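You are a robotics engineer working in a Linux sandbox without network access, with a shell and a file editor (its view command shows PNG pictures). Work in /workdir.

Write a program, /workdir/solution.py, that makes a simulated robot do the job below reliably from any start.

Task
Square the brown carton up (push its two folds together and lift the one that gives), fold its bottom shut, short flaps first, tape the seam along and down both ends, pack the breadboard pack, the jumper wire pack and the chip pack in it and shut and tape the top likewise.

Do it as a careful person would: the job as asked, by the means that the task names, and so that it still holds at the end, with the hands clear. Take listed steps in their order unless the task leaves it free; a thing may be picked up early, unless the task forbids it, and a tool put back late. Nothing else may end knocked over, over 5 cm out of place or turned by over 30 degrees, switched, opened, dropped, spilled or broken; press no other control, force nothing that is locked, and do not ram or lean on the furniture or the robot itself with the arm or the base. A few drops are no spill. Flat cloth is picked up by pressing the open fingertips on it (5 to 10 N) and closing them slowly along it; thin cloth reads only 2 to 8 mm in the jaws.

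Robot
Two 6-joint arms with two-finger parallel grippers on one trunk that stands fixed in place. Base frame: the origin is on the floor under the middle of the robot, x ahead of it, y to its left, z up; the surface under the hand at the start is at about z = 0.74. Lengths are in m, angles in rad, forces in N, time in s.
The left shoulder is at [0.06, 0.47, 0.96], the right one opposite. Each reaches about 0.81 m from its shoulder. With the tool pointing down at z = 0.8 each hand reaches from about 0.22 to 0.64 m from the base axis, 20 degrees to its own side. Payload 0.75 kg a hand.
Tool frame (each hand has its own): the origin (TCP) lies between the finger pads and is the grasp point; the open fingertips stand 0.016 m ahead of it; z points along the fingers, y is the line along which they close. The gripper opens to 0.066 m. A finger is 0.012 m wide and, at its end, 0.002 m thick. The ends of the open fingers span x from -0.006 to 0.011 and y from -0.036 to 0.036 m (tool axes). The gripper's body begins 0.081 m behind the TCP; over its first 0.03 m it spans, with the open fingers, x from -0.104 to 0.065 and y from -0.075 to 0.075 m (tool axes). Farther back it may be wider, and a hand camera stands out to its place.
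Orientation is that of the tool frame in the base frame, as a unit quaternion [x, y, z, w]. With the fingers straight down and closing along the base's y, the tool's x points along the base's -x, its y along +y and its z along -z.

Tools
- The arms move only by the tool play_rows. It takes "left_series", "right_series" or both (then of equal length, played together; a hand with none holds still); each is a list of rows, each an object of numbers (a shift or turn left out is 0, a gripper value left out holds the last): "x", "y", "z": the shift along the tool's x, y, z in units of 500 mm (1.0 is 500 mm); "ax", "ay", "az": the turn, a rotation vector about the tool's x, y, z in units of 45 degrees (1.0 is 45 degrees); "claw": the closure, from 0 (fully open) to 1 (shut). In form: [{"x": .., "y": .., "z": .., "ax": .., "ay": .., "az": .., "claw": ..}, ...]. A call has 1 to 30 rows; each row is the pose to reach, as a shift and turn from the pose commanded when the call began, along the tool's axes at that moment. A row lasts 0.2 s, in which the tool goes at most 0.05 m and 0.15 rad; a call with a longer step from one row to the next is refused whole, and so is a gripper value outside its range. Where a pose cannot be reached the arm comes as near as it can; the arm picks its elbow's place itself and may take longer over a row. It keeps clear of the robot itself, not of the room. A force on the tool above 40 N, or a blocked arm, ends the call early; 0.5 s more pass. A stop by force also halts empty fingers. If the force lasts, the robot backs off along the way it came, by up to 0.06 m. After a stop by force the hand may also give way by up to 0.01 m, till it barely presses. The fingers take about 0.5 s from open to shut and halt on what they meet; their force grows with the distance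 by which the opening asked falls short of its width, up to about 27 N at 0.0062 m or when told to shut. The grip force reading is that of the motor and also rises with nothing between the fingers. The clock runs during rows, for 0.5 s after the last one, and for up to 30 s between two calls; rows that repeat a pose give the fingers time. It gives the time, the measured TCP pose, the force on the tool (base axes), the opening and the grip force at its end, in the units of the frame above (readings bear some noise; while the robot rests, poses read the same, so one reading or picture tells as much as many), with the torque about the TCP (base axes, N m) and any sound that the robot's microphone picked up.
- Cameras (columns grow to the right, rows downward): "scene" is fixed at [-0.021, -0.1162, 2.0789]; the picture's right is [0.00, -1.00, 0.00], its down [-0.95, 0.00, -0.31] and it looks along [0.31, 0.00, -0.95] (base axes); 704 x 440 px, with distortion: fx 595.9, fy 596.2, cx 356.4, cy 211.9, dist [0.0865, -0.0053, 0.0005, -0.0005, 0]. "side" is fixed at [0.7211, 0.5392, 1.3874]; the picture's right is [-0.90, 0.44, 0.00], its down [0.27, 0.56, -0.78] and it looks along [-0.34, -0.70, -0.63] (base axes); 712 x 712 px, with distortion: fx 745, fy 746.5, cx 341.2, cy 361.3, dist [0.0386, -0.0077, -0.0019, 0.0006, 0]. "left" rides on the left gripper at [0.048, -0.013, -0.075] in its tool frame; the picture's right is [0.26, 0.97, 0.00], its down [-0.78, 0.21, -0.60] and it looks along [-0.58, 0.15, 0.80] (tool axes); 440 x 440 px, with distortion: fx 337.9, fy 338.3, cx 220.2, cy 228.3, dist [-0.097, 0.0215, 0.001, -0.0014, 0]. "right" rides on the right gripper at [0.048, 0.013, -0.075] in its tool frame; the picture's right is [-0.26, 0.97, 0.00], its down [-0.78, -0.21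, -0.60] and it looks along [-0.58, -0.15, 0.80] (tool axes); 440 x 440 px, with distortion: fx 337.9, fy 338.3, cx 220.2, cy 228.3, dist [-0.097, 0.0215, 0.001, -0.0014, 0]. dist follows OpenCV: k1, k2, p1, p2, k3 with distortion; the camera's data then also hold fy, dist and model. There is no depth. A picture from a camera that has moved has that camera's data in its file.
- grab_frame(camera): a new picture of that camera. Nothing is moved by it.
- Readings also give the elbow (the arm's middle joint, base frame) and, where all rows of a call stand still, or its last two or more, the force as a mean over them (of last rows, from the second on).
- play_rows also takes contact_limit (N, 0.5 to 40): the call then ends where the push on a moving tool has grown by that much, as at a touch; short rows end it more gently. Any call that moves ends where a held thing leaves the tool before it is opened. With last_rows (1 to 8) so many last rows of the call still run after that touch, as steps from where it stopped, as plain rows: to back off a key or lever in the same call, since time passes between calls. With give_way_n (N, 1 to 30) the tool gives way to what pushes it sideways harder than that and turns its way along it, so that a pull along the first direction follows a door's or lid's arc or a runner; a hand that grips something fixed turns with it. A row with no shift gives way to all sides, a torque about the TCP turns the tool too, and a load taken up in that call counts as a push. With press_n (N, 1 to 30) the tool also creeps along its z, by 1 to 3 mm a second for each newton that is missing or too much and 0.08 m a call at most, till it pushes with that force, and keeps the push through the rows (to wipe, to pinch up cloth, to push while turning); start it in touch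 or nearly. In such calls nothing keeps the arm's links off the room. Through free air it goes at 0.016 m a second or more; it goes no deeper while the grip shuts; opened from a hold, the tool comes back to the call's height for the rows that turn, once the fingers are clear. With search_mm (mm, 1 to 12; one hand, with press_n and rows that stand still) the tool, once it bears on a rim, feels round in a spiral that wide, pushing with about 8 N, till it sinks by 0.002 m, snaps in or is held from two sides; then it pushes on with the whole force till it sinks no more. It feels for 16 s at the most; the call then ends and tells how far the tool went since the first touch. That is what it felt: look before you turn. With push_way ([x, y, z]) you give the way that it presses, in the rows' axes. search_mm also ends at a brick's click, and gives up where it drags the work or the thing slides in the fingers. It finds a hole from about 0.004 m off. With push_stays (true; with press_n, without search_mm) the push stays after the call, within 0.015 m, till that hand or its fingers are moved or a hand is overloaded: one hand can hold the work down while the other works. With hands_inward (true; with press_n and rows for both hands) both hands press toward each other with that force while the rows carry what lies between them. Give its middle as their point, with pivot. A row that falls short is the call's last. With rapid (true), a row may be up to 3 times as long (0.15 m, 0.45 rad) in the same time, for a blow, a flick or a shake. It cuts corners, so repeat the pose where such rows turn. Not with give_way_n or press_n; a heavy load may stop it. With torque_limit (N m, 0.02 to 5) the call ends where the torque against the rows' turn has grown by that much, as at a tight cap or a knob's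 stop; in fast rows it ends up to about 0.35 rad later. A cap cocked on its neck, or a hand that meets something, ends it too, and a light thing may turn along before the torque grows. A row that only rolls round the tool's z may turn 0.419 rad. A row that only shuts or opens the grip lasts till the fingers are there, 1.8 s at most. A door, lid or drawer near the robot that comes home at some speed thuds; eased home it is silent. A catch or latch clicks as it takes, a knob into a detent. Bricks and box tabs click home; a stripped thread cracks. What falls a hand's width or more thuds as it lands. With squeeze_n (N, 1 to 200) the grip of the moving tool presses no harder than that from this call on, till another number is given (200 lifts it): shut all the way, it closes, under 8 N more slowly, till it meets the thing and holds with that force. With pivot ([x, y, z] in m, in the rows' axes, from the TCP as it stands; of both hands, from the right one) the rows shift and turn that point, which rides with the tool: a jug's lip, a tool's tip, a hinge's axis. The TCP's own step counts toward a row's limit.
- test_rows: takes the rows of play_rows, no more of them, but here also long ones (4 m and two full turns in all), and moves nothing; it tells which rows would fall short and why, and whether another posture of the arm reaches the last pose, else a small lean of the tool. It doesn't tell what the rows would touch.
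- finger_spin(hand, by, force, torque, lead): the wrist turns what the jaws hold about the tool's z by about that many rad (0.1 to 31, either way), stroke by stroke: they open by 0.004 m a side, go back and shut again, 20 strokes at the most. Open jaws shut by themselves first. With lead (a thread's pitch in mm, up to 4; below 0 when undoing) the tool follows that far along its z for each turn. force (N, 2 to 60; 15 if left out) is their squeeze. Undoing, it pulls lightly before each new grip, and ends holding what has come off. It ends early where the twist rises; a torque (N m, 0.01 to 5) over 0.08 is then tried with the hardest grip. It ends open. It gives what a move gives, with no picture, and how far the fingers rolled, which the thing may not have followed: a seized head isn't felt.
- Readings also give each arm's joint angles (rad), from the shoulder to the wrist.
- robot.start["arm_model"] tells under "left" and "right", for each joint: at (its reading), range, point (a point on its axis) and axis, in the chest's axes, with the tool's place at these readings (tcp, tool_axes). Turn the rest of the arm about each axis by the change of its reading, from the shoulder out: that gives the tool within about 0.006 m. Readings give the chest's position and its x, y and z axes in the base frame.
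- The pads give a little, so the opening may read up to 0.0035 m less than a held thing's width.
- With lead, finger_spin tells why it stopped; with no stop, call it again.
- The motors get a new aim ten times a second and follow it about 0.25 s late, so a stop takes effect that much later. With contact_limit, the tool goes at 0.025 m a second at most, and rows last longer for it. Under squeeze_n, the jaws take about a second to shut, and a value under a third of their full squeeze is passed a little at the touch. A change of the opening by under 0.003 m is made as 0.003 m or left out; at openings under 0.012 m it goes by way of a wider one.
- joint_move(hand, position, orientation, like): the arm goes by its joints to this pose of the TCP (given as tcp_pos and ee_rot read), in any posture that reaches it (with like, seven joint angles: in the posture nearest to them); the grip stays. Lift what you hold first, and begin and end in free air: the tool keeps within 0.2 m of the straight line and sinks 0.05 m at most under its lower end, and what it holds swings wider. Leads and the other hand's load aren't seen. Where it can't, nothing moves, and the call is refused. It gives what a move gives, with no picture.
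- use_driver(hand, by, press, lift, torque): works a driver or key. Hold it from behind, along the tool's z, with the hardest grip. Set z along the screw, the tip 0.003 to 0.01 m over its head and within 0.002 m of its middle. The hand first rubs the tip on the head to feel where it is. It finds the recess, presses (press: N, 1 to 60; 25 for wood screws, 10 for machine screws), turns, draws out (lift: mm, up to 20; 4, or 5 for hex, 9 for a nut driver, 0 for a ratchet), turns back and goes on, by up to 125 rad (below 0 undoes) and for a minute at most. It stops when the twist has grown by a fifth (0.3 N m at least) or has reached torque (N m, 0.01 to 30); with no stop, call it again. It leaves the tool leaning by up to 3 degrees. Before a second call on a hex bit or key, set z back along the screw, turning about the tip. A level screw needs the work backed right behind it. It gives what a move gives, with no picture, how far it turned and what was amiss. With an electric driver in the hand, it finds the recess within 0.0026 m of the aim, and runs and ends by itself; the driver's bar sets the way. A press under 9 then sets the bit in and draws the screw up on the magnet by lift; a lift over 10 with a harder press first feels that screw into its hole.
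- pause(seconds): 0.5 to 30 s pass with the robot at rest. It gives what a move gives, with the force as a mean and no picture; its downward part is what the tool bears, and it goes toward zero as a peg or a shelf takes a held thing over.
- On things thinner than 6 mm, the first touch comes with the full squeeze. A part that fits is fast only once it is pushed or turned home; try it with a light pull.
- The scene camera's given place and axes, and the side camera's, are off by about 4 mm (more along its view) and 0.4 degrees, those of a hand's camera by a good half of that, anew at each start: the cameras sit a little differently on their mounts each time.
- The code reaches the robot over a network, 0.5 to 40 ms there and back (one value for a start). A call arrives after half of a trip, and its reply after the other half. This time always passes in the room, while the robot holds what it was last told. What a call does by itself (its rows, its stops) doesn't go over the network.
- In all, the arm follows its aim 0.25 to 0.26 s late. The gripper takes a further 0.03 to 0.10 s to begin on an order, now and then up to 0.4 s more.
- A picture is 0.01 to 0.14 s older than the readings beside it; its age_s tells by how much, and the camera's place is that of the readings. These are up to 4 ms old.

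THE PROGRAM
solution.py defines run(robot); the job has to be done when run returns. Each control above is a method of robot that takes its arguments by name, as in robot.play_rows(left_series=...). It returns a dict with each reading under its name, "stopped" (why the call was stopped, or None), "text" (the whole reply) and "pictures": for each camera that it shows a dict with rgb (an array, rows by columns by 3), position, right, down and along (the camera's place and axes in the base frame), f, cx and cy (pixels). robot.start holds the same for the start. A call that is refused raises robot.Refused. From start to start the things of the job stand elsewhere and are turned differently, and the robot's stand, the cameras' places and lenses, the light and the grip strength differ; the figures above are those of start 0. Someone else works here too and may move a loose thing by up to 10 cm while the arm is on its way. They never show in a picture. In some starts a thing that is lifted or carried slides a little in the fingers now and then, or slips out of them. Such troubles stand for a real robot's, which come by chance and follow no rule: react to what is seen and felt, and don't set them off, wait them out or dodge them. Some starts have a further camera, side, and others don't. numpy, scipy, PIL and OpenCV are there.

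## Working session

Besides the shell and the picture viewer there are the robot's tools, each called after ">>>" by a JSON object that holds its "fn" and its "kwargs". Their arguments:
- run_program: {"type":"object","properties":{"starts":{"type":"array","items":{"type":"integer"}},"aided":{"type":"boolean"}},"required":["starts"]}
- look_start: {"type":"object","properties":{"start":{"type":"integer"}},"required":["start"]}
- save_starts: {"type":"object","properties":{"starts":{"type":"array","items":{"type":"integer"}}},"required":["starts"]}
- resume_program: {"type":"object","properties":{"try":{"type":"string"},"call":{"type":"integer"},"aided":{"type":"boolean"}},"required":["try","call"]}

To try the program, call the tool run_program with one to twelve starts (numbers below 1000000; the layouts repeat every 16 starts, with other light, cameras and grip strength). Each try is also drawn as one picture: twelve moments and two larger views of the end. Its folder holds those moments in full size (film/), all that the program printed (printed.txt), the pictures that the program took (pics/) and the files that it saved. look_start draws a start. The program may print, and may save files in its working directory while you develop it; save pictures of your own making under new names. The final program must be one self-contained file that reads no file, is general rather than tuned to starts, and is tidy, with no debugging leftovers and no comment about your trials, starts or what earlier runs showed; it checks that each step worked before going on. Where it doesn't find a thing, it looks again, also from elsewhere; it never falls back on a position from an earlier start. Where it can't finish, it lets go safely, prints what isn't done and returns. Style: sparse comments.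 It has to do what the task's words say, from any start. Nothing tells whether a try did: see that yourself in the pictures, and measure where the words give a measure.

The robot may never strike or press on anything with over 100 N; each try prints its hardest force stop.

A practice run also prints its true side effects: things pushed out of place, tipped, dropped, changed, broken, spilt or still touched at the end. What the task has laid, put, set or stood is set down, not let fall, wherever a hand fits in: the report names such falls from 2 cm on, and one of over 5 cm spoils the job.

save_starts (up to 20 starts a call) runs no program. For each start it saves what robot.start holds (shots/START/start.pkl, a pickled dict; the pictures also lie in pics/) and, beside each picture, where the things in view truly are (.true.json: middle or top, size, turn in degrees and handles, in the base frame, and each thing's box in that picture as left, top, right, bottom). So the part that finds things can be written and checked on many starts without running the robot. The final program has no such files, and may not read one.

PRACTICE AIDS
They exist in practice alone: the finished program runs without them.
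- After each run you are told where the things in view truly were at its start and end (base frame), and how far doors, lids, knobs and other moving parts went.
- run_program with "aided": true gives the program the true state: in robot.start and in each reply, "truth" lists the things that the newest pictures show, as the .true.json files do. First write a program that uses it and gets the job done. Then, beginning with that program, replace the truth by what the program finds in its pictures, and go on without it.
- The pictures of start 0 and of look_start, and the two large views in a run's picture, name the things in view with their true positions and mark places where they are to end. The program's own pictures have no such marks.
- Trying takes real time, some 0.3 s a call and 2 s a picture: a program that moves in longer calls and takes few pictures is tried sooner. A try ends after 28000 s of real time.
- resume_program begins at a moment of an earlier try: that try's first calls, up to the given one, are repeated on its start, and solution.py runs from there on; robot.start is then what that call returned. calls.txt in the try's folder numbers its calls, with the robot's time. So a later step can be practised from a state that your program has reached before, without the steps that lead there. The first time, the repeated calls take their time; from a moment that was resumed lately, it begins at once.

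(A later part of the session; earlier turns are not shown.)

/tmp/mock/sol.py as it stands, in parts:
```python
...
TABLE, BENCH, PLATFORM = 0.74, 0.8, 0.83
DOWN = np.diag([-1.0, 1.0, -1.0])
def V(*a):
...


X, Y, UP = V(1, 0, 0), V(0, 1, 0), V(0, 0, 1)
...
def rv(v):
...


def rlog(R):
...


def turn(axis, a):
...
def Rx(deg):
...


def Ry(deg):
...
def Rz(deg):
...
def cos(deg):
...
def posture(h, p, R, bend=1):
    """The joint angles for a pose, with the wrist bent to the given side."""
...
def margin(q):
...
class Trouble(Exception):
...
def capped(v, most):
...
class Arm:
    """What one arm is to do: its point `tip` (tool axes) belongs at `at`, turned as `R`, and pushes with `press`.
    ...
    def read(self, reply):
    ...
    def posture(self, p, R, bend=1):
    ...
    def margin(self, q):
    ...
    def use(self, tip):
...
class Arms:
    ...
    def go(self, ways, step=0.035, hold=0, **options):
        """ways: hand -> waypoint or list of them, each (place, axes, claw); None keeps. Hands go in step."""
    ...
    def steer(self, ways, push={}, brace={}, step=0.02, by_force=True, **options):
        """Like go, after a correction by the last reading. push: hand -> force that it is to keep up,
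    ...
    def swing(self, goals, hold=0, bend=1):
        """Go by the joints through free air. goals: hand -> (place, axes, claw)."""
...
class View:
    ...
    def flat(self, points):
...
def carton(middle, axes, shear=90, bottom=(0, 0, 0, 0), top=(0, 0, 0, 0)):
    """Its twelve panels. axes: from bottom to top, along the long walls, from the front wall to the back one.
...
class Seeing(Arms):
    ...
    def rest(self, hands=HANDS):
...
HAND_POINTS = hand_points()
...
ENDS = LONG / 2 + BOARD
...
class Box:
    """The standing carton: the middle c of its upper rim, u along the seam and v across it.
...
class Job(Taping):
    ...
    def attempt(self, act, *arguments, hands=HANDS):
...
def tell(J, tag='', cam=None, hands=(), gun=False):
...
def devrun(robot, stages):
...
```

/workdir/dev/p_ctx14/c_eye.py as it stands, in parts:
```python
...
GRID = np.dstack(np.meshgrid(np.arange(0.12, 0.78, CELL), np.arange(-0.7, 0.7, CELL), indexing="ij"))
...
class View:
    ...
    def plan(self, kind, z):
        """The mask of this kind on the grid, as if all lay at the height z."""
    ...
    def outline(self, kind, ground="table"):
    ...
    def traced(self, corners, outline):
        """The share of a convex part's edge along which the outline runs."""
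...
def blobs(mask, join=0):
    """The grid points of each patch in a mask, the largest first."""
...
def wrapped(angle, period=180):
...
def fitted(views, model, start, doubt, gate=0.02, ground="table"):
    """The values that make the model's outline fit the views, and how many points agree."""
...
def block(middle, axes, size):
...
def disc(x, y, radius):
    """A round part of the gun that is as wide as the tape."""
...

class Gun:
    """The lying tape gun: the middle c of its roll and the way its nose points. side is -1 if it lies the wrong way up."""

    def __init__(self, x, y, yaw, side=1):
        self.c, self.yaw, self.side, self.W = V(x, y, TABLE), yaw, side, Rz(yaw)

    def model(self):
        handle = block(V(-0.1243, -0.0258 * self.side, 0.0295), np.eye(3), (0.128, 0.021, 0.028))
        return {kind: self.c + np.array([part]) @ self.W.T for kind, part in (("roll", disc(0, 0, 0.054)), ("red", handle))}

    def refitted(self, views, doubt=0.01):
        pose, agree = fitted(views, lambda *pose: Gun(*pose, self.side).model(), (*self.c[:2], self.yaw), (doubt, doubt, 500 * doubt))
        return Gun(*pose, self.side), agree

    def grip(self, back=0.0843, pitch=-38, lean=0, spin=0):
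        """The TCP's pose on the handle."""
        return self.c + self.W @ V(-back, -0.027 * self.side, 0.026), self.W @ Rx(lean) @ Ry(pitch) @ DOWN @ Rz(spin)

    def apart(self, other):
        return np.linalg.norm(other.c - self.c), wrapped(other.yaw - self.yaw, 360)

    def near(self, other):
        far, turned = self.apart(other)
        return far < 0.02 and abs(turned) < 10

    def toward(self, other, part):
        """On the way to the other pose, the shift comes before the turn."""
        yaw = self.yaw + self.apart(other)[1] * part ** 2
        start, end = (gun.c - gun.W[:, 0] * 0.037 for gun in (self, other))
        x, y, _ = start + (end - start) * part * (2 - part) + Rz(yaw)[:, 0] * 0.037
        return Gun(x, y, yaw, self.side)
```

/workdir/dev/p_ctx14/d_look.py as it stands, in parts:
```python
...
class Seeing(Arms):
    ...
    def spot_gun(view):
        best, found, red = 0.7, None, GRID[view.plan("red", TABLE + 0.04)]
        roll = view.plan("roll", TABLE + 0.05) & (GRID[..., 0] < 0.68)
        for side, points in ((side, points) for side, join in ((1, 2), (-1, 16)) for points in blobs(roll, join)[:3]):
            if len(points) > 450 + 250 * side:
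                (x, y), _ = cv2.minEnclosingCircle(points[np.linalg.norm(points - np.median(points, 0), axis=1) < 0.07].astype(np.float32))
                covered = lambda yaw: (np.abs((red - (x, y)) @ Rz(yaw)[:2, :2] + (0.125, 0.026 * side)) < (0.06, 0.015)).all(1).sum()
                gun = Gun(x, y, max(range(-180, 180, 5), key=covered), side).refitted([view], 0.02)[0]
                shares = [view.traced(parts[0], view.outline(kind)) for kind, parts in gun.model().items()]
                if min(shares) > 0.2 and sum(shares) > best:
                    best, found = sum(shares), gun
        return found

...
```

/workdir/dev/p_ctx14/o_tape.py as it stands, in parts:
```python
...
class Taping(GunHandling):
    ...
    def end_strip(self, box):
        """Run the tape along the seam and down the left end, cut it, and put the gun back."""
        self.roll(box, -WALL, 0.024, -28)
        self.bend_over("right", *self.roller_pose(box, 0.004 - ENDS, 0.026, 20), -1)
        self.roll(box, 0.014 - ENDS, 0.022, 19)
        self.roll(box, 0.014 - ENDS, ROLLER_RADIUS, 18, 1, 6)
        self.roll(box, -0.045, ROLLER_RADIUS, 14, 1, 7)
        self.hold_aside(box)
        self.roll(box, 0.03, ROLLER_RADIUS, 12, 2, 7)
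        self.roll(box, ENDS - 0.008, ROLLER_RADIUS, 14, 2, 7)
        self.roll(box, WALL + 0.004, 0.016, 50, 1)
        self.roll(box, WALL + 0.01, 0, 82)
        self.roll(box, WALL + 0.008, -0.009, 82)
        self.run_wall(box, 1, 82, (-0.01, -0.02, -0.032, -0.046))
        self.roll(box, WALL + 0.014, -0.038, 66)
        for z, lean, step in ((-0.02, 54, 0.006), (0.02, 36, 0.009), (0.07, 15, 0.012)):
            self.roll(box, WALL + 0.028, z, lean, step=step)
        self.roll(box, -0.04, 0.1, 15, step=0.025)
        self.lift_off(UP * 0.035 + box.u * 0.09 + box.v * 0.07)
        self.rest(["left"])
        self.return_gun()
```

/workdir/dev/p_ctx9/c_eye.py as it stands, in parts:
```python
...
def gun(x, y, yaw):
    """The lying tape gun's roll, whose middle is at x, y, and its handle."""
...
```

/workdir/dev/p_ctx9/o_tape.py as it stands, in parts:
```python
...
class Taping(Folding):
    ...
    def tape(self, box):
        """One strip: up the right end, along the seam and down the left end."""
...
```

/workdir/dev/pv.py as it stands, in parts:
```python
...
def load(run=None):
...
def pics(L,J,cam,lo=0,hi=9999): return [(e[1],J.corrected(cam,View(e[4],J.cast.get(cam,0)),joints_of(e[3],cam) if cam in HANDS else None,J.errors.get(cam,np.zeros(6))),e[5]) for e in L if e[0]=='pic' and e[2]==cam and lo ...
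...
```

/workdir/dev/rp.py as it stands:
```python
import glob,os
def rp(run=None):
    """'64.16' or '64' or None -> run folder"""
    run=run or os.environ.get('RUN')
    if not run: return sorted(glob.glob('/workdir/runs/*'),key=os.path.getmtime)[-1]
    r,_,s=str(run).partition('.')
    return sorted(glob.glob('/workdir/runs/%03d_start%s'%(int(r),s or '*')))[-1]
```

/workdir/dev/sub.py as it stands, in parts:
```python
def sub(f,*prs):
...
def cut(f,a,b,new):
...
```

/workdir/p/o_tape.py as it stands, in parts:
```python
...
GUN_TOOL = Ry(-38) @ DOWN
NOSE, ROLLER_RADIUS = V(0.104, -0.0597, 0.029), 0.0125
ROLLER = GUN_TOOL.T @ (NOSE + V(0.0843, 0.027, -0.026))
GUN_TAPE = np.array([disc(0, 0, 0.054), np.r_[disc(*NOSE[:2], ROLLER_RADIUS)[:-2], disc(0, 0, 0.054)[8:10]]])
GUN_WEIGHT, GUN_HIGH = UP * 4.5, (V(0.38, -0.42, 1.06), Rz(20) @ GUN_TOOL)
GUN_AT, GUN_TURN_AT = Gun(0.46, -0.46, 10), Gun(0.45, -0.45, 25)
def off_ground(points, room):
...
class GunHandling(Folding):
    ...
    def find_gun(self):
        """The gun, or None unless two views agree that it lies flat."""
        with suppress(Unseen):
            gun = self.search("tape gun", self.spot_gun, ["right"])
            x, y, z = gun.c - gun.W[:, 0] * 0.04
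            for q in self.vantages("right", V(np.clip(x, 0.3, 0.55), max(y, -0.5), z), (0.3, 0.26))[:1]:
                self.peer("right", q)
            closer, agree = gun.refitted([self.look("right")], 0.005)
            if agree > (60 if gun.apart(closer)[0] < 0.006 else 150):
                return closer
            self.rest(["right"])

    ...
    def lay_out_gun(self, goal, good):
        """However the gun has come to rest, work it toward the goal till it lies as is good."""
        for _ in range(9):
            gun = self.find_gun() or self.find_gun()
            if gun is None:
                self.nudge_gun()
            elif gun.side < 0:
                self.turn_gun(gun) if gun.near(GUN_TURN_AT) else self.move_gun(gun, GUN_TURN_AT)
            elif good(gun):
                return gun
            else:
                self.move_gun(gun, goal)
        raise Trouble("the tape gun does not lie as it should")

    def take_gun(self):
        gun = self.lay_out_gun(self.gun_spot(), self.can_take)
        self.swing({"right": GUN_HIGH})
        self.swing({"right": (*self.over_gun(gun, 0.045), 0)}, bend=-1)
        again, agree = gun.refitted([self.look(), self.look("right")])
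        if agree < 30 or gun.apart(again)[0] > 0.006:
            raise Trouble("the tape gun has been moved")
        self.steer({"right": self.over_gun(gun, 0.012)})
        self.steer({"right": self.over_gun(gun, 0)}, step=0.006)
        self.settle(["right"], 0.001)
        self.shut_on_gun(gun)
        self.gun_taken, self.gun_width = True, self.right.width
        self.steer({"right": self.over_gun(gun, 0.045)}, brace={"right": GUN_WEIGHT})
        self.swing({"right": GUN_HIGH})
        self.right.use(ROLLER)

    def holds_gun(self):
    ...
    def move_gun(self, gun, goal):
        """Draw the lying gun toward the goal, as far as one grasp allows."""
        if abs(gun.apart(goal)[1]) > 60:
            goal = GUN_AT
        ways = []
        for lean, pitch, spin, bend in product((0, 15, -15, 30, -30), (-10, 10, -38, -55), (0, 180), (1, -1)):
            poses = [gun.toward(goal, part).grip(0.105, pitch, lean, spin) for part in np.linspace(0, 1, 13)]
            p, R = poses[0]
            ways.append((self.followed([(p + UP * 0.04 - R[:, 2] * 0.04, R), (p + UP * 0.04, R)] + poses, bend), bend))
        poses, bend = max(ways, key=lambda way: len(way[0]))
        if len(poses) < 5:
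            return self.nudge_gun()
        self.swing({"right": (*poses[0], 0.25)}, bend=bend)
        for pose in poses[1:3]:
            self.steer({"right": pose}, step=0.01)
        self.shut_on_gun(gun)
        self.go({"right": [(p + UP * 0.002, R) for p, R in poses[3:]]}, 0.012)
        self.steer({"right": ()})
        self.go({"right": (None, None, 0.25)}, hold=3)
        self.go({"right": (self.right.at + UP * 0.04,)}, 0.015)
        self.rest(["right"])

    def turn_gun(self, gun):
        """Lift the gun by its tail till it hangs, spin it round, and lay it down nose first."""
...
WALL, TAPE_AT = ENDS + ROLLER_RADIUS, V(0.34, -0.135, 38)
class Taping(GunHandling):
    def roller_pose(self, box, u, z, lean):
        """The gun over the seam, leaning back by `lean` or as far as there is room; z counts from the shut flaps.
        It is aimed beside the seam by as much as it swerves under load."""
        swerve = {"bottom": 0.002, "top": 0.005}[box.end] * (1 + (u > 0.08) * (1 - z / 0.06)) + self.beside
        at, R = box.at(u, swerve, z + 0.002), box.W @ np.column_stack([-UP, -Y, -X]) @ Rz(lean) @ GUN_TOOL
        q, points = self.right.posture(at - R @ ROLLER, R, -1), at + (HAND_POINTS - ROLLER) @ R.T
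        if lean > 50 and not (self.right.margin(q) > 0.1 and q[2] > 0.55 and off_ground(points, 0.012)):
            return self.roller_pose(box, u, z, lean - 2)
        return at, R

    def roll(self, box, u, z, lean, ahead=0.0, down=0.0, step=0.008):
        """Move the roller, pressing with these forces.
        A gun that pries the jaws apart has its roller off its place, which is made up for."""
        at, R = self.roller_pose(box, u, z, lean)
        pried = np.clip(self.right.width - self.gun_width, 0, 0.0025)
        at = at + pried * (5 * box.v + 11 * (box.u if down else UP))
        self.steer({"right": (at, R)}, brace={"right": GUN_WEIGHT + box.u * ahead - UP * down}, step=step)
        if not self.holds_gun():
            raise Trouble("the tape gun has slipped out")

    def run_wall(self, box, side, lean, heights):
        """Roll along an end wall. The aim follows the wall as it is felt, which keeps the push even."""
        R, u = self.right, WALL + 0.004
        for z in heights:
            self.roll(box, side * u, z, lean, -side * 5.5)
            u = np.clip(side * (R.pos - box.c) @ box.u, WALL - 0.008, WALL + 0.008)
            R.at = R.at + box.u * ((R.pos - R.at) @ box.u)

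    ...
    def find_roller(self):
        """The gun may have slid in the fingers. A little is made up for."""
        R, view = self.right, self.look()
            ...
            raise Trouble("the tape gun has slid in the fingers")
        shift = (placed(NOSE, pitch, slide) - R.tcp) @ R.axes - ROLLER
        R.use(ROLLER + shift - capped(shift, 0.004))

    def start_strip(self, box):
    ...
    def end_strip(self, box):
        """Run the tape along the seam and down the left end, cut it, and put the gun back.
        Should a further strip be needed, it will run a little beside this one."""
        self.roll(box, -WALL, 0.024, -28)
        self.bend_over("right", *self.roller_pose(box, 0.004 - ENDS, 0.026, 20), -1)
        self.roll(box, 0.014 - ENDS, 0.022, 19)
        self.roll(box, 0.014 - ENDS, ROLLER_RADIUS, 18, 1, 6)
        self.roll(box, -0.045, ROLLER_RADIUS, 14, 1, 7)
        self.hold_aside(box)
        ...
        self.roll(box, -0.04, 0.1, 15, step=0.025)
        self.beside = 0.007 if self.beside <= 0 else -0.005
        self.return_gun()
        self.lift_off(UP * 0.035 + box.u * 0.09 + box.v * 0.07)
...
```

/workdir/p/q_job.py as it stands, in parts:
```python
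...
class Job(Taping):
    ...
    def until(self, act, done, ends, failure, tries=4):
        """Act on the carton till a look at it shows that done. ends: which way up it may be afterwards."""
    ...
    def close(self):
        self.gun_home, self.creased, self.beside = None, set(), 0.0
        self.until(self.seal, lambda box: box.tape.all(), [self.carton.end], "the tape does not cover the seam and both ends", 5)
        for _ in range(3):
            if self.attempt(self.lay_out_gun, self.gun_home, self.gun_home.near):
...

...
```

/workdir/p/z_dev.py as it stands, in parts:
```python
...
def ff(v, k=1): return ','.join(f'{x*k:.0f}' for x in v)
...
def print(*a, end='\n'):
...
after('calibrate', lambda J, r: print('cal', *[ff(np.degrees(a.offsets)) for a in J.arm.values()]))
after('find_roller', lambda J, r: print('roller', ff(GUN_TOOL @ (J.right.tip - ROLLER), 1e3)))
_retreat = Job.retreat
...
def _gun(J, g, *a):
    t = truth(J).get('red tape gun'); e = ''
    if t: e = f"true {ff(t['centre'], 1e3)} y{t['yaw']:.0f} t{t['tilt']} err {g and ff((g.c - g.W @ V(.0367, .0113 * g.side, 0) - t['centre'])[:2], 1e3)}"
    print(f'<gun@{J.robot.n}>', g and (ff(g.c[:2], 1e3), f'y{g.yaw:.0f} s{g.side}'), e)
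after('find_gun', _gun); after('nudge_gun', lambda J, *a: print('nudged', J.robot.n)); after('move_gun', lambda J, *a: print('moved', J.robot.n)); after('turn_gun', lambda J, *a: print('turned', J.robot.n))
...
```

```bash
cd /workdir && rm -rf dev/p_ctx15 && cp -r p dev/p_ctx15 && python3 - <<'E'
exec(open('dev/sub.py').read())
cut('p/c_eye.py','class Gun:',None,'''class Gun:
    """The tape gun at rest: the place c of its roll and the way its nose points.
    tilt is 0 if it lies right, 180 if it lies the wrong way up, and 90 or -90 if it stands on edge."""
    HEIGHT_AND_PITCH = {0: (0.0295, 0), 180: (0.0295, 0), 90: (0.059, -7), -90: (0.054, -21)}

    def __init__(self, x, y, yaw, tilt=0):
        self.c, self.yaw, self.tilt, self.W = V(x, y, TABLE), yaw, tilt, Rz(yaw)

    def model(self):
        height, pitch = self.HEIGHT_AND_PITCH[self.tilt]
        axes = self.W @ Ry(pitch) @ Rx(self.tilt)
        parts = {"roll": disc(0, 0, 0.054), "red": block(V(-0.1243, -0.0258, 0.0295), np.eye(3), (0.128, 0.021, 0.028))}
        return {kind: self.c + UP * height + (part[None] - UP * 0.0295) @ axes.T for kind, part in parts.items()}

    def refitted(self, views, doubt=0.01):
        pose, agree = fitted(views, lambda *pose: Gun(*pose, self.tilt).model(), (*self.c[:2], self.yaw), (doubt, doubt, 500 * doubt))
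        return Gun(*pose, self.tilt), agree

    def grip(self, back=0.0843, pitch=-38, lean=0, spin=0):
        """The TCP's pose on the handle."""
        return self.c + self.W @ V(-back, -0.027 * cos(self.tilt), 0.026), self.W @ Rx(lean) @ Ry(pitch) @ DOWN @ Rz(spin)

    def apart(self, other):
        return np.linalg.norm(other.c - self.c), wrapped(other.yaw - self.yaw, 360)

    def near(self, other):
        far, turned = self.apart(other)
        return far < 0.02 and abs(turned) < 10

    def toward(self, other, part):
        """On the way to the other pose, the shift comes before the turn."""
        yaw = self.yaw + self.apart(other)[1] * part ** 2
        start, end = (gun.c - gun.W[:, 0] * 0.037 for gun in (self, other))
        x, y, _ = start + (end - start) * part * (2 - part) + Rz(yaw)[:, 0] * 0.037
        return Gun(x, y, yaw, self.tilt)
''')
sub('p/d_look.py','''for side, points in ((side, points) for side, join in ((1, 2), (-1, 16)) for points in blobs(roll, join)[:3]):
            if len(points) > 450 + 250 * side:''','''for tilt, points in ((tilt, points) for tilt in Gun.HEIGHT_AND_PITCH for points in blobs(roll, 16 if tilt else 2)[:3]):
            if len(points) > (200 if tilt else 700):''','0.026 * side','0.026 * cos(tilt)','key=covered), side)','key=covered), tilt)')
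sub('p/z_dev.py','.0113 * g.side','.0113 * cos(g.tilt)','s{g.side}','s{g.tilt}')
E
cat dev/env.py; cat > dev/edge.py <<'E'
exec(open('/workdir/dev/pv.py').read())
a=sys.argv[1]; L,J=load(a)
for e in L:
    if e[0]=='pic' and int(sys.argv[2])<=e[1]<=int(sys.argv[3]) and e[2] in('scene','right'):
        t=[t for t in e[5] if 'gun' in t['name']]
        if not t: continue
        t=t[0]; v=pics([e],J,e[2])[0][1]; out=[]
        red=GRID[v.plan("red", TABLE + 0.04)]; roll = v.plan("roll", TABLE + 0.05) & (GRID[..., 0] < 0.68)
        g=J.spot_gun(v)
        for tilt in Gun.HEIGHT_AND_PITCH:
            c=V(*t['centre'])+Rz(t['yaw'])@V(.0367,.0113*cos(tilt),0)
            h,ag=Gun(c[0],c[1],t['yaw'],tilt).refitted([v],0.02)
            out.append(f"{tilt}:"+'/'.join(f"{v.traced(p[0], v.outline(k)):.2f}" for k,p in h.model().items())+f'({ag})')
        print(e[1],e[2][:2],ff(t['centre'],1e3),int(t['yaw']),t['tilt'],'->',g and (g.tilt,ff((g.c - g.W @ V(.0367, .0113 * cos(g.tilt), 0) - t['centre'])[:2], 1e3),int(g.yaw)),*out)
E
python3 dev/edge.py 88.53 660 800 | uniq -f1
```

```text
from scipy.optimize import least_squares
import glob,os
exec(''.join(open(f).read() for f in sorted(glob.glob('/workdir/p/*.py'))))
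print=_print
661 ri 462,-522,786 4 90 -> None 0:0.00/0.00(0) 180:0.00/0.00(0) 90:0.00/0.00(0) -90:0.00/0.00(0)
663 sc 462,-522,786 4 90 -> (90, '1,2', 3) 0:0.25/0.39(104) 180:0.25/0.86(200) 90:0.32/0.87(229) -90:0.33/0.47(115)
664 sc 462,-522,786 4 90 -> (90, '1,2', 3) 0:0.23/0.38(102) 180:0.24/0.86(202) 90:0.32/0.87(227) -90:0.33/0.47(115)
666 ri 462,-522,786 4 90 -> (90, '-1,0', 4) 0:0.05/0.39(162) 180:0.05/0.35(115) 90:0.34/0.53(333) -90:0.33/0.32(233)
676 sc 398,-443,786 27 90 -> None 0:0.36/0.38(100) 180:0.28/0.46(114) 90:0.40/0.81(212) -90:0.42/0.43(129)
678 ri 398,-443,786 27 90 -> (90, '1,-0', 27) 0:0.08/0.20(79) 180:0.03/0.21(68) 90:0.24/0.53(267) -90:0.23/0.41(225)
679 sc 398,-443,786 27 90 -> None 0:0.35/0.37(106) 180:0.28/0.46(112) 90:0.38/0.81(208) -90:0.41/0.45(126)
681 ri 398,-443,786 27 90 -> None 0:0.07/0.10(36) 180:0.12/0.16(71) 90:0.33/0.25(198) -90:0.31/0.08(137)
682 sc 398,-443,786 27 90 -> None 0:0.32/0.21(77) 180:0.34/0.37(102) 90:0.40/0.65(181) -90:0.41/0.30(112)
684 ri 398,-443,786 27 90 -> None 0:0.00/0.00(0) 180:0.00/0.00(0) 90:0.00/0.00(0) -90:0.00/0.00(0)
685 sc 398,-443,786 27 90 -> None 0:0.19/0.21(44) 180:0.20/0.35(85) 90:0.17/0.45(99) -90:0.19/0.30(72)
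687 sc 398,-443,786 27 90 -> (90, '10,3', 26) 0:0.36/0.38(101) 180:0.29/0.43(112) 90:0.40/0.81(211) -90:0.42/0.43(124)
689 ri 398,-443,786 27 90 -> (90, '1,-0', 27) 0:0.08/0.21(84) 180:0.03/0.22(75) 90:0.23/0.54(260) -90:0.22/0.43(219)
690 sc 398,-443,786 27 90 -> (90, '12,4', 26) 0:0.35/0.37(107) 180:0.26/0.48(110) 90:0.37/0.81(206) -90:0.40/0.47(123)
692 ri 398,-443,786 27 90 -> None 0:0.07/0.09(39) 180:0.11/0.16(94) 90:0.34/0.25(204) -90:0.29/0.09(140)
693 sc 398,-443,786 27 90 -> None 0:0.32/0.20(76) 180:0.29/0.37(103) 90:0.40/0.65(182) -90:0.41/0.29(112)
695 ri 398,-443,786 27 90 -> None 0:0.00/0.00(0) 180:0.00/0.00(0) 90:0.00/0.00(0) -90:0.00/0.00(0)
696 sc 398,-443,786 27 90 -> None 0:0.18/0.21(45) 180:0.19/0.37(85) 90:0.17/0.45(100) -90:0.19/0.29(73)
699 sc 398,-443,786 27 90 -> (90, '11,3', 25) 0:0.36/0.38(98) 180:0.29/0.45(115) 90:0.40/0.81(210) -90:0.41/0.43(128)
725 sc 415,-507,786 4 90 -> (90, '2,2', 3) 0:0.36/0.38(96) 180:0.34/0.67(200) 90:0.38/0.86(251) -90:0.38/0.45(133)
727 ri 415,-507,786 4 90 -> (90, '0,0', 4) 0:0.11/0.39(185) 180:0.10/0.22(99) 90:0.40/0.52(363) -90:0.37/0.37(266)
737 sc 400,-449,786 22 90 -> (90, '9,2', 21) 0:0.40/0.40(104) 180:0.12/0.64(124) 90:0.41/0.84(230) -90:0.40/0.41(129)
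739 ri 400,-449,786 22 90 -> (90, '1,-0', 22) 0:0.08/0.23(94) 180:0.05/0.20(48) 90:0.26/0.54(199) -90:0.25/0.43(170)
740 sc 400,-449,786 22 90 -> (90, '11,3', 21) 0:0.41/0.39(109) 180:0.30/0.52(123) 90:0.42/0.83(235) -90:0.42/0.44(132)
742 ri 400,-449,786 22 90 -> None 0:0.03/0.19(37) 180:0.02/0.21(74) 90:0.31/0.27(206) -90:0.25/0.08(127)
743 sc 400,-449,786 22 90 -> None 0:0.23/0.23(58) 180:0.35/0.37(106) 90:0.43/0.69(195) -90:0.42/0.26(108)
745 ri 400,-449,786 22 90 -> None 0:0.04/0.00(15) 180:0.04/0.00(15) 90:0.03/0.00(15) -90:0.04/0.00(15)
746 sc 400,-449,786 22 90 -> None 0:0.19/0.19(46) 180:0.18/0.40(89) 90:0.16/0.47(106) -90:0.18/0.28(68)
748 sc 400,-449,786 22 90 -> (90, '11,3', 21) 0:0.41/0.39(105) 180:0.21/0.53(125) 90:0.41/0.84(236) -90:0.40/0.40(130)
750 ri 400,-449,786 22 90 -> (90, '1,-0', 22) 0:0.08/0.23(88) 180:0.06/0.21(48) 90:0.29/0.58(197) -90:0.28/0.43(172)
751 sc 400,-449,786 22 90 -> (90, '12,3', 20) 0:0.41/0.40(107) 180:0.13/0.58(121) 90:0.42/0.83(228) -90:0.41/0.40(126)
753 ri 400,-449,786 22 90 -> None 0:0.03/0.09(28) 180:0.02/0.22(75) 90:0.31/0.25(199) -90:0.25/0.09(130)
754 sc 400,-449,786 22 90 -> None 0:0.23/0.31(57) 180:0.34/0.39(108) 90:0.42/0.69(198) -90:0.41/0.28(112)
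756 ri 400,-449,786 22 90 -> None 0:0.04/0.00(15) 180:0.04/0.00(15) 90:0.04/0.00(15) -90:0.03/0.00(15)
757 sc 400,-449,786 22 90 -> None 0:0.19/0.19(50) 180:0.21/0.40(93) 90:0.17/0.47(110) -90:0.19/0.30(73)
760 sc 400,-449,786 22 90 -> (90, '12,3', 20) 0:0.40/0.40(107) 180:0.24/0.52(118) 90:0.41/0.84(231) -90:0.40/0.40(129)
786 sc 414,-514,786 -2 90 -> (90, '1,2', -1) 0:0.31/0.38(98) 180:0.33/0.69(177) 90:0.35/0.86(250) -90:0.38/0.46(134)
788 ri 414,-514,786 -2 90 -> (90, '-0,0', -1) 0:0.06/0.39(203) 180:0.08/0.24(64) 90:0.36/0.54(274) -90:0.36/0.39(192)
790 sc 414,-514,786 -2 90 -> (90, '1,2', -1) 0:0.31/0.38(98) 180:0.32/0.69(180) 90:0.36/0.86(253) -90:0.39/0.44(136)
792 ri 414,-514,786 -2 90 -> (90, '-0,0', -1) 0:0.08/0.39(208) 180:0.06/0.24(58) 90:0.35/0.57(248) -90:0.36/0.37(204)
795 sc 414,-514,786 -2 90 -> (90, '1,2', -1) 0:0.36/0.38(102) 180:0.37/0.69(186) 90:0.41/0.86(258) -90:0.43/0.46(143)
```

```bash
cd /workdir && cat > dev/edge2.py <<'E'
exec(open('/workdir/dev/pv.py').read())
import re,collections
C=collections.Counter()
for d in sorted(sum((glob.glob(f'/workdir/runs/{int(a):03d}_*') for a in sys.argv[1:]),[])):
    a=f"{int(d.split('/')[-1][:3])}.{d.split('start')[-1]}"
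    try: L,J=load(a)
    except Exception as e: print(a,'skip'); continue
    ns=[int(n) for n in re.findall(r'<gun@(\d+)>',open(d+'/dev.txt').read())]
    P=[e for e in L if e[0]=='pic']
    for n in ns:
        two=[e for e in P if n-3<=e[1]<=n][-2:]
        if len(two)<2 or [e[2] for e in two]!=['scene','right']: continue
        t=[t for e in two for t in e[5] if 'gun' in t['name']]
        if not t: continue
        t=t[0]; s,r=[pics([e],J,e[2])[0][1] for e in two]; g=J.spot_gun(s)
        if g is None: print(a,n,t['tilt'],'none'); continue
        fits=[Gun(*g.c[:2],g.yaw,tilt).refitted([r],0.005) for tilt in Gun.HEIGHT_AND_PITCH]
        b=max(fits,key=lambda f:f[1]); ag=sorted(f[1] for f in fits)
        C[round(t['tilt']/10)*10,g.tilt,b[0].tilt]+=1
        if abs(abs(g.tilt)-t['tilt'])>8 or b[0].tilt!=g.tilt or ag[-1]<1.3*ag[-2]: print(a,n,t['tilt'],g.tilt,[f[1] for f in fits])
print(C)
E
time python3 dev/edge2.py 84 85 86 87 88
```

```text
85.40 866 0 0 [252, 215, 86, 85]
85.40 895 0 0 [246, 206, 78, 84]
85.40 917 0 0 [218, 182, 76, 65]
85.40 939 0 0 [244, 200, 89, 79]
85.40 961 0 0 [246, 200, 95, 74]
85.40 983 0 0 [255, 216, 87, 79]
85.40 1005 0 0 [229, 197, 90, 74]
85.40 1027 0 0 [260, 222, 84, 88]
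85.40 1049 0 0 [239, 196, 75, 80]
85.40 1076 0 0 [259, 209, 92, 86]
85.40 1102 0 0 [240, 211, 65, 50]
85.40 1124 0 0 [239, 201, 72, 70]
85.40 1146 0 0 [238, 201, 79, 76]
85.40 1168 0 0 [247, 218, 80, 76]
85.40 1190 0 0 [254, 209, 68, 76]
85.40 1212 0 0 [240, 202, 72, 71]
85.40 1234 0 0 [242, 195, 83, 70]
85.40 1256 0 0 [237, 195, 71, 78]
85.40 1283 0 0 [261, 214, 102, 78]
85.40 1305 0 0 [256, 206, 80, 81]
85.40 1336 0 0 [243, 201, 88, 83]
85.40 1358 0 0 [260, 216, 100, 90]
85.40 1380 0 0 [231, 195, 90, 82]
85.40 1402 0 0 [245, 201, 88, 77]
85.40 1424 0 0 [256, 218, 83, 89]
85.40 1451 0 0 [247, 192, 84, 82]
85.40 1473 0 0 [274, 219, 87, 86]
85.40 1500 0 0 [236, 203, 81, 67]
85.40 1527 0 0 [240, 206, 68, 69]
85.40 1549 0 0 [234, 193, 72, 63]
85.40 1571 0 0 [247, 204, 98, 77]
85.40 1593 0 0 [243, 201, 93, 84]
85.40 1615 0 0 [250, 204, 92, 84]
85.40 1642 0 0 [232, 193, 87, 81]
85.40 1664 0 0 [273, 213, 107, 86]
85.40 1686 0 0 [254, 211, 78, 58]
87.44 701 176 180 [116, 207, 106, 161]
88.53 793 90 90 [206, 38, 248, 203]
88.53 925 90 90 [209, 62, 253, 185]
88.53 929 90 90 [212, 72, 264, 191]
88.53 1026 90 90 [190, 27, 268, 213]
88.53 1088 90 90 [206, 74, 259, 207]
88.53 1092 90 90 [204, 74, 255, 208]
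Counter({(0, 0, 0): 126, (90, 90, 90): 14, (180, 180, 180): 12})
real	2m33.326s
user	2m31.627s
sys	0m1.692s
```

```bash
cd /workdir && python3 - <<'E'
exec(open('dev/sub.py').read())
sub('p/o_tape.py',
'ROLLER = GUN_TOOL.T @ (NOSE + V(0.0843, 0.027, -0.026))','ROLLER = NOSE + V(0.0843, 0.027, -0.026)',
'"""The gun, or None unless two views agree that it lies flat."""','"""The gun, or None unless two views agree on how it rests."""',
'''            elif gun.side < 0:
                self.turn_gun(gun) if gun.near(GUN_TURN_AT) else self.move_gun(gun, GUN_TURN_AT)
''','''            elif gun.tilt == 180 and gun.near(GUN_TURN_AT):
                self.turn_gun(gun)
            elif gun.tilt:
                self.move_gun(gun, GUN_TURN_AT)
''',
'''        self.gun_taken, self.gun_width = True, self.right.width
''','''        self.gun_taken, self.gun_width, self.roller = True, self.right.width, ROLLER
''',
'''        self.swing({"right": GUN_HIGH})
        self.right.use(ROLLER)
''','''        self.swing({"right": GUN_HIGH})
''',
'''        """Draw the lying gun toward the goal, as far as one grasp allows."""''','''        """Draw the gun toward the goal, as far as one grasp allows. One that stands on edge is tipped over on the way."""''',
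'''        ways = []
        for lean, pitch, spin, bend in product((0, 15, -15, 30, -30), (-10, 10, -38, -55), (0, 180), (1, -1)):
            poses = [gun.toward(goal, part).grip(0.105, pitch, lean, spin) for part in np.linspace(0, 1, 13)]
''','''        ways, on_edge = [], gun.tilt % 180 == 90
        leans = product((0, 15, -15), (-gun.tilt / 2, gun.tilt / 2)) if on_edge else [(lean, lean) for lean in (0, 15, -15, 30, -30)]
        for (first, last), pitch, spin, bend in product(leans, (-10, 10, -38, -55), (0, 180), (1, -1)):
            poses = [gun.toward(goal, part).grip(0.105, pitch, first + (last - first) * part ** 3, spin) for part in np.linspace(0, 1, 13)]
''',
'''        self.go({"right": [(p + UP * 0.002, R) for p, R in poses[3:]]}, 0.012)
''','''        self.go({"right": [(p + UP * (0.002 + 0.01 * on_edge), R) for p, R in poses[3:]]}, 0.012)
''',
'''        shift = (placed(NOSE, pitch, slide) - R.tcp) @ R.axes - ROLLER
        R.use(ROLLER + shift - capped(shift, 0.004))
''','''        shift = (placed(NOSE, pitch, slide) - R.tcp) @ axes - ROLLER
        self.roller = ROLLER + shift - capped(shift, 0.004)
''',
'''        self.roll(box, 0.014 - ENDS, 0.022, 19)
        self.roll(box, 0.014 - ENDS, ROLLER_RADIUS, 18, 1, 6)
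''','''        self.roll(box, 0.017 - ENDS, 0.022, 19)
        self.roll(box, 0.017 - ENDS, ROLLER_RADIUS, 18, 1, 6)
''')
cut('p/o_tape.py','    def roller_pose','    def run_wall','''    def roller_pose(self, box, u, z, lean):
        """The gun over the seam, leaning back by `lean` or as far as there is room; z counts from the shut flaps.
        The aim makes up for how it swerves under load, and for its turn in the jaws when it pries them apart."""
        R, way = self.right, np.sign(ENDS - u)
        held = rv(np.clip(R.width - self.gun_width, 0, 0.003) * V(35 * way, 35, -66 * way)) @ GUN_TOOL
        R.use(held.T @ self.roller)
        swerve = {"bottom": 0.002, "top": 0.005}[box.end] * (1 + (u > 0.08) * (1 - z / 0.06)) + self.beside
        at, axes = box.at(u, swerve, z + 0.002), box.W @ np.column_stack([-UP, -Y, -X]) @ Rz(lean) @ held
        q, points = R.posture(at - axes @ R.tip, axes, -1), at + (HAND_POINTS - R.tip) @ axes.T
        if lean > 50 and not (R.margin(q) > 0.1 and q[2] > 0.55 and off_ground(points, 0.012)):
            return self.roller_pose(box, u, z, lean - 2)
        return at, axes

    def roll(self, box, u, z, lean, ahead=0.0, down=0.0, step=0.008):
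        """Move the roller, pressing with these forces."""
        self.steer({"right": self.roller_pose(box, u, z, lean)}, brace={"right": GUN_WEIGHT + box.u * ahead - UP * down}, step=step)
        if not self.holds_gun():
            raise Trouble("the tape gun has slipped out")

''')
sub('p/z_dev.py',"ff(GUN_TOOL @ (J.right.tip - ROLLER), 1e3)","ff(J.roller - ROLLER, 1e3)")
E
cat > dev/lean2.py <<'E'
exec(open('/workdir/dev/env.py').read())
class R0:
    start=None
J=Job.__new__(Job); a=Arm.__new__(Arm); a.side='right'; a.offsets=np.zeros(6); a.base=np.zeros(3); a.tip=np.zeros(3); a.at=np.zeros(3); a.lead=np.zeros(3); a.twist=np.zeros(3); a.R=np.eye(3)
J.right=a; J.gun_width=0.022; J.roller=ROLLER; J.beside=0
for end in('bottom','top'):
  b=Box(end,*TAPE_AT)
  for pr in (0,0.001,0.002,0.003):
    a.width=0.022+pr; s=[]
    for u,z,lean in ((-WALL,-0.047,-52),(-WALL,-0.006,-52),(-WALL,0.024,-28),(-0.09,0.0125,18),(0.096,0.0125,14),(WALL+.004,0.016,50),(WALL,-0.009,82),(WALL,-0.034,82),(WALL,-0.047,82),(WALL+.014,-0.038,66)):
        at,ax=J.roller_pose(b,u,z,lean); q=a.posture(at-ax@a.tip,ax,-1); way=np.sign(ENDS-u)
        held = rv(pr * V(35 * way, 35, -66 * way)) @ GUN_TOOL
        G=(b.W @ np.column_stack([-UP, -Y, -X])).T@ax@held.T
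        s.append(f"{np.degrees(rlog(G)[2]):.0f}:{margin(q):.2f}/{q[4]:.2f}" if q is not None else 'X')
    print(end[0],pr,*s)
E
python3 dev/lean2.py
```

```text
b 0 -52:0.65/-1.18 -52:0.63/-1.20 -28:0.87/-0.96 18:0.54/-0.68 14:0.75/-0.98 50:0.32/-1.51 82:0.12/-1.71 82:0.12/-1.70 80:0.13/-1.69 66:0.21/-1.62
b 0.001 -52:0.66/-1.17 -52:0.64/-1.19 -28:0.89/-0.94 18:0.55/-0.62 14:0.78/-0.94 50:0.35/-1.48 82:0.15/-1.68 82:0.15/-1.67 82:0.12/-1.67 66:0.24/-1.59
b 0.002 -52:0.66/-1.17 -52:0.65/-1.18 -28:0.91/-0.92 18:0.57/-0.57 14:0.83/-0.90 50:0.38/-1.45 82:0.19/-1.64 82:0.18/-1.64 82:0.15/-1.64 66:0.27/-1.56
b 0.003 -52:0.67/-1.16 -52:0.66/-1.17 -28:0.93/-0.90 18:0.60/-0.51 14:0.87/-0.86 50:0.41/-1.42 82:0.22/-1.61 82:0.21/-1.61 82:0.18/-1.61 66:0.30/-1.53
t 0 -52:0.68/-1.15 -52:0.67/-1.16 -28:0.98/-0.85 18:0.79/-0.50 14:0.88/-0.84 50:0.40/-1.43 76:0.13/-1.65 70:0.18/-1.59 66:0.23/-1.54 66:0.20/-1.57
t 0.001 -52:0.68/-1.15 -52:0.67/-1.16 -28:0.99/-0.84 18:0.84/-0.45 14:0.93/-0.80 50:0.42/-1.41 76:0.15/-1.62 70:0.20/-1.56 66:0.25/-1.52 66:0.21/-1.55
t 0.002 -52:0.68/-1.15 -52:0.67/-1.16 -28:0.99/-0.84 18:0.92/-0.40 14:1.00/-0.77 50:0.45/-1.38 76:0.17/-1.59 68:0.26/-1.52 66:0.26/-1.50 66:0.23/-1.52
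t 0.003 -52:0.68/-1.15 -52:0.68/-1.15 -28:1.00/-0.83 18:0.91/-0.35 14:1.06/-0.74 50:0.47/-1.36 76:0.20/-1.56 68:0.27/-1.49 64:0.31/-1.45 66:0.25/-1.49
```

```bash
cd /workdir && cat runs/08[0-8]_*/dev.txt | grep -E "<-(90|45),12," | sed -E 's/.*<(-[0-9]+),12.* ro (\S+) .* e (\S+) P (\S+) .*/\1 \2 \3 \4/' | tr ',' ' ' | awk '{print $1, $10}' | sort -k1,1n -k2,2n | uniq -c | awk '{printf "%s:%s(%s) ", $2,$3,$1}'; echo; cat runs/08[0-8]_*/dev.txt | grep -E "<-90,12," | sed -E 's/.* ro (\S+) .*/\1/' | cut -d, -f2 | sort -n | uniq -c | awk '{printf "%s(%s) ", $2,$1}'
```

```text
-90:-12(3) -90:-11(4) -90:-10(4) -90:-9(13) -90:-8(13) -90:-7(10) -90:-6(10) -90:-5(4) -90:1(1) -45:-11(2) -45:-9(1) -45:-8(6) -45:-7(9) -45:-6(8) -45:-5(12) -45:-4(12) -45:-3(12) -45:-2(11) -45:-1(2) -45:-0(2) -45:2(1) -45:4(1) 
-115(1) -99(2) -96(1) -94(2) -93(3) -92(4) -91(9) -90(6) -89(8) -88(8) -87(10) -86(3) -85(2) -84(2) -83(1) 
```

```bash
cd /workdir && python3 - <<'E'
exec(open('dev/sub.py').read())
sub('p/o_tape.py','''        self.roll(box, 0.017 - ENDS, 0.022, 19)
        self.roll(box, 0.017 - ENDS, ROLLER_RADIUS, 18, 1, 6)
''','''        self.roll(box, 0.014 - ENDS, 0.022, 19)
        self.roll(box, 0.014 - ENDS, ROLLER_RADIUS, 18, 1, 6)
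        if self.right.push[2] > -1.5:
            raise Trouble("the roller has missed the flaps")
''',
'''The aim makes up for how it swerves under load, and for its turn in the jaws when it pries them apart."""''',
'''The aim makes up for how it swerves under load, and for its turn in the jaws when it pries them apart.
        Further strips run a little beside the first."""''',
' + self.beside',' + (0, 0.007, -0.005)[self.strips % 3]',
'''        """Run the tape along the seam and down the left end, cut it, and put the gun back.
        Should a further strip be needed, it will run a little beside this one."""''','''        """Run the tape along the seam and down the left end, cut it, and put the gun back."""''',
'        self.beside = 0.007 if self.beside <= 0 else -0.005\n','        self.strips += 1\n')
sub('p/q_job.py','''        self.gun_home, self.creased, self.beside = None, set(), 0.0
        self.until(self.seal, lambda box: box.tape.all(), [self.carton.end], "the tape does not cover the seam and both ends", 5)
''','''        self.gun_home, self.creased, self.strips = None, set(), 0
        taped = lambda box: box.tape.all() or self.strips > 2 and np.delete(box.tape, (10, 13)).all()
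        self.until(self.seal, taped, [self.carton.end], "the tape does not cover the seam and both ends", 7)
        if not self.carton.tape.all():
            print(f"The {self.carton.end} tape runs only 4 cm down an end.")
''')
E
sed -i 's/J.beside=0/J.strips=0/' dev/lean2.py
cat > dev/x9.py <<'E'
def onedge(J,tilt,yaw=15,at=(0.47,-0.47)):
    J.gun_home=None; J.take_gun(); R=J.right
    height,pitch=Gun.HEIGHT_AND_PITCH[tilt]
    G=Rz(yaw)@Ry(pitch)@Rx(tilt); p=V(*at,TABLE+height)+G@V(-0.0843,-0.027,0)
    ax=G@GUN_TOOL
    bend=max((1,-1),key=lambda b:R.margin(R.posture(p,ax,b)))
    print('edge',tilt,R.posture(p,ax,bend))
    J.swing({'right':(p+UP*0.12,ax)},bend=bend)
    for h in (0.08,0.06,0.04,0.03,0.02):
        J.steer({'right':(p+UP*h,)},brace={'right':GUN_WEIGHT})
    J.gun_taken=False
    J.go({'right':(None,None,0)},hold=4); J.go({'right':(R.at-ax[:,2]*0.07+UP*0.02,)}); J.go({'right':(R.at+UP*0.1,)}); J.rest(['right']); tell(J,'edge','scene',gun=True)
def fix(J): J.lay_out_gun(J.gun_home,J.gun_home.near)
def run(robot): devrun(robot,[('a',lambda J:onedge(J,90,YAW,AT)),('fix',fix)])
YAW,AT=20,(0.5,-0.46)
E
python3 - <<'E'
exec(open('/workdir/dev/env.py').read())
for tilt in (90,-90):
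  for yaw in (-40,-10,20,50,80,180):
    height,pitch=Gun.HEIGHT_AND_PITCH[tilt]
    G=Rz(yaw)@Ry(pitch)@Rx(tilt); p=V(0.5,-0.46,TABLE+height+0.02)+G@V(-0.0843,-0.027,0); ax=G@GUN_TOOL
    pts=p+HAND_POINTS@ax.T
    print(tilt,yaw,[round(margin(posture('right',p,ax,b)),2) for b in (1,-1)],pts.min(0).round(3),pts.max(0).round(3))
E
grep -n "== " runs/088_start54/dev.txt runs/088_start52/dev.txt | grep -E "close|flip"
```

```text
90 -40 [0.03, -0.19] [ 0.223 -0.545  0.697] [ 0.459 -0.358  0.853]
90 -10 [0.19, 0.13] [ 0.238 -0.622  0.697] [ 0.441 -0.427  0.853]
90 20 [0.17, 0.11] [ 0.323 -0.699  0.697] [ 0.499 -0.468  0.853]
90 50 [-0.03, -0.25] [ 0.398 -0.737  0.697] [ 0.585 -0.501  0.853]
90 80 [-9.0, -9.0] [ 0.467 -0.722  0.697] [ 0.662 -0.519  0.853]
90 180 [-9.0, -9.0] [ 0.553 -0.479  0.697] [ 0.74  -0.273  0.853]
-90 -40 [0.03, -0.28] [ 0.368 -0.427  0.707] [ 0.552 -0.191  0.87 ]
-90 -10 [0.18, 0.01] [ 0.281 -0.466  0.707] [ 0.469 -0.242  0.87 ]
-90 20 [0.16, -0.09] [ 0.218 -0.512  0.707] [ 0.445 -0.321  0.87 ]
-90 50 [0.06, -0.3] [ 0.231 -0.592  0.707] [ 0.467 -0.408  0.87 ]
-90 80 [0.2, 0.05] [ 0.282 -0.679  0.707] [ 0.506 -0.491  0.87 ]
-90 180 [-9.0, -9.0] [ 0.557 -0.647  0.707] [ 0.747 -0.441  0.87 ]
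runs/088_start54/dev.txt:24:== close 241
runs/088_start54/dev.txt:58:== flip 354
runs/088_start54/dev.txt:78:== close2 537
runs/088_start52/dev.txt:18:== close 216
runs/088_start52/dev.txt:52:== flip 330
runs/088_start52/dev.txt:72:== close2 514
```

```bash
cd /workdir && cat > dev/x10.py <<'E'
def fix(J):
    g=J.gun_home; J.gun_home=Gun(*g.c[:2],g.yaw); tell(J,'start','scene',gun=True); J.lay_out_gun(J.gun_home,J.gun_home.near)
def run(robot): devrun(robot,[('fix',fix)])
E
./mk dev/x10.py 88.53 724 fix
```

```text
resume 088_start53 724
```

>>> {"fn": "resume_program", "kwargs": {"try": "088_start53", "call": 724, "aided": true}}

```text
start 53: the program ran to its end; ended at 1111 s after 42 calls; force stops 1, the hardest at 47 N; side effects: none; picture: runs/089_start53/film.png
truly, at the start (base frame, m): brown carton middle [0.49, -0.1, 0.742], turned -86.0 degrees; breadboard pack middle [0.521, 0.138, 0.75], turned -119.0 degrees; brown carton inside top [0.445, -0.103, 0.813], turned -86.0 degrees; jumper wire pack middle [0.341, 0.159, 0.753], turned 166.0 degrees; chip pack middle [0.329, 0.044, 0.752], turned -71.0 degrees; brown carton left bottom flap middle [0.405, -0.076, 0.748], turned to 0.0 degrees (shut 90.0, open 0.0); brown carton back bottom flap middle [0.414, -0.246, 0.751], turned to 0.0 degrees (shut 90.0, open 0.0); brown carton left wall middle [0.487, -0.069, 0.748], turned to 2.0 degrees (shut 90.0, open 0.0); brown carton front bottom flap middle [0.404, -0.106, 0.742], turned to 0.0 degrees (shut 90.0, open 0.0); brown carton right bottom flap middle [0.42, -0.275, 0.744], turned to -0.0 degrees (shut 90.0, open 0.0); red meter lead middle [0.57, 0.408, 0.806]; black meter lead middle [0.577, 0.406, 0.806]; brown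 carton left top flap middle [0.57, -0.063, 0.748], turned to 0.0 degrees (shut 90.0, open 0.0); brown carton back wall middle [0.5, -0.239, 0.751], turned to 178.0 degrees (shut 90.0, open 0.0); brown carton right wall middle [0.503, -0.269, 0.744], turned to 2.0 degrees (shut 90.0, open 0.0); red meter probe middle [0.596, 0.41, 0.806], turned -90.0 degrees
truly, at the end (base frame, m): brown carton middle [0.393, -0.091, 0.792], turned -52.0 degrees; breadboard pack middle [0.342, -0.134, 0.753], turned -142.0 degrees; brown carton inside top [0.336, -0.135, 0.748], turned -52.0 degrees; jumper wire pack middle [0.335, -0.135, 0.776], turned -143.0 degrees; red tape gun middle [0.501, -0.447, 0.769], turned 28.0 degrees; brown carton right wall middle [0.401, -0.217, 0.792], turned to 87.7 degrees (shut 90.0, open 0.0); brown carton right top flap middle [0.378, -0.19, 0.839], turned to 90.0 degrees (shut 90.0, open 0.0); brown carton back top flap middle [0.311, -0.162, 0.843], turned to 90.0 degrees (shut 90.0, open 0.0); brown carton right bottom flap middle [0.378, -0.19, 0.745], turned to 89.7 degrees (shut 90.0, open 0.0); brown carton back wall middle [0.283, -0.184, 0.792], turned to 92.3 degrees (shut 90.0, open 0.0); brown carton front top flap middle [0.365, -0.113, 0.843], turned to 90.3 degrees (shut 90.0, open 0.0); brown carton back bottom flap middle [0.311, -0.162, 0.742], turned to 90.0 degrees (shut 90.0, open 0.0); brown carton left top flap middle [0.298, -0.084, 0.839], turned to 90.0 degrees (shut 90.0, open 0.0); brown carton left wall middle [0.275, -0.057, 0.792], turned to 87.7 degrees (shut 90.0, open 0.0); brown carton front bottom flap middle [0.365, -0.113, 0.742], turned to 90.0 degrees (shut 90.0, open 0.0); red meter lead middle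 [0.57, 0.408, 0.806]
truly, parts that move: brown carton left bottom flap turns from 90 (shut) to 0 (open) degrees: 0 at the start, 0 to 135.2 on the way, 89.7 at the end; brown carton back bottom flap turns from 90 (shut) to 0 (open) degrees: 0 at the start, -0.4 to 90.4 on the way, 90 at the end; brown carton left wall turns from 90 (shut) to 0 (open) degrees: 2 at the start, 2 to 135 on the way, 87.7 at the end; brown carton front bottom flap turns from 90 (shut) to 0 (open) degrees: 0 at the start, -0.9 to 90.4 on the way, 90 at the end; brown carton right bottom flap turns from 90 (shut) to 0 (open) degrees: -0 at the start, -0 to 132.7 on the way, 89.7 at the end; brown carton left top flap turns from 90 (shut) to 0 (open) degrees: 0 at the start, 0 to 130.5 on the way, 90 at the end; brown carton back wall turns from 90 (shut) to 0 (open) degrees: 178 at the start, 45 to 178 on the way, 92.3 at the end; brown carton right wall turns from 90 (shut) to 0 (open) degrees: 2 at the start, 2 to 135 on the way, 87.7 at the end
```

```bash
cd /workdir && cut -c1-170 runs/089_start53/dev.txt
```

```text
== fix 724
<start@725> btf=90 ftf=90 ltf=90 lw=88 rtf=90 | 393,-91,792 y-52 t90 | 475,-522,767 y47 t176 
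<gun@728> ('508,-501', 'y45 s180') true 475,-522,767 y47 t176 err -1,2
moved 737
<gun@740> ('458,-460', 'y23 s180') true 420,-467,767 y24 t176 err 0,3
turned 751
<gun@754> ('444,-432', 'y23 s0') true 413,-455,769 y23 t0 err 1,-2
moved 763
<gun@766> ('530,-421', 'y29 s0') true 501,-447,769 y28 t0 err 2,-2
```

```bash
cd /workdir && cat > dev/x9.py <<'E'
def onedge(J,tilt,yaw,at):
    J.take_gun(); R=J.right
    height,pitch=Gun.HEIGHT_AND_PITCH[tilt]
    G=Rz(yaw)@Ry(pitch)@Rx(tilt); p=V(*at,TABLE+height)+G@V(-0.0843,-0.027,0)
    ax=G@GUN_TOOL; low=0.752-(p+HAND_POINTS@ax.T)[:,2].min()
    bend=max((1,-1),key=lambda b:R.margin(R.posture(p+UP*low,ax,b)))
    print('edge',tilt,low,R.posture(p+UP*low,ax,bend))
    J.swing({'right':(p+UP*0.14,ax)},bend=bend)
    for h in (0.04,0.02,0.008,0):
        J.steer({'right':(p+UP*(h+low),)},brace={'right':GUN_WEIGHT})
    J.gun_taken=False
    J.go({'right':(None,None,0)},hold=4); J.go({'right':(R.at-ax[:,2]*0.06+UP*0.03,)}); J.go({'right':(R.at+UP*0.1,)}); J.rest(['right']); tell(J,'edge','scene',gun=True)
def fix(J): J.lay_out_gun(J.gun_home,J.gun_home.near)
def trial(*a):
    def f(J):
        J.attempt(onedge,J,*a); J.attempt(fix,J)
    return f
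def ini(J): J.gun_home=None
def run(robot): devrun(robot,[('a',ini)]+[(f't{k}',trial(*a)) for k,a in enumerate([(90,-10,(0.5,-0.44)),(-90,20,(0.48,-0.52)),(-90,75,(0.5,-0.42)),(90,5,(0.52,-0.42)),(-90,5,(0.45,-0.56))])])
E
./mk dev/x9.py 88.52 close a
```

```text
resume 088_start52 216
```

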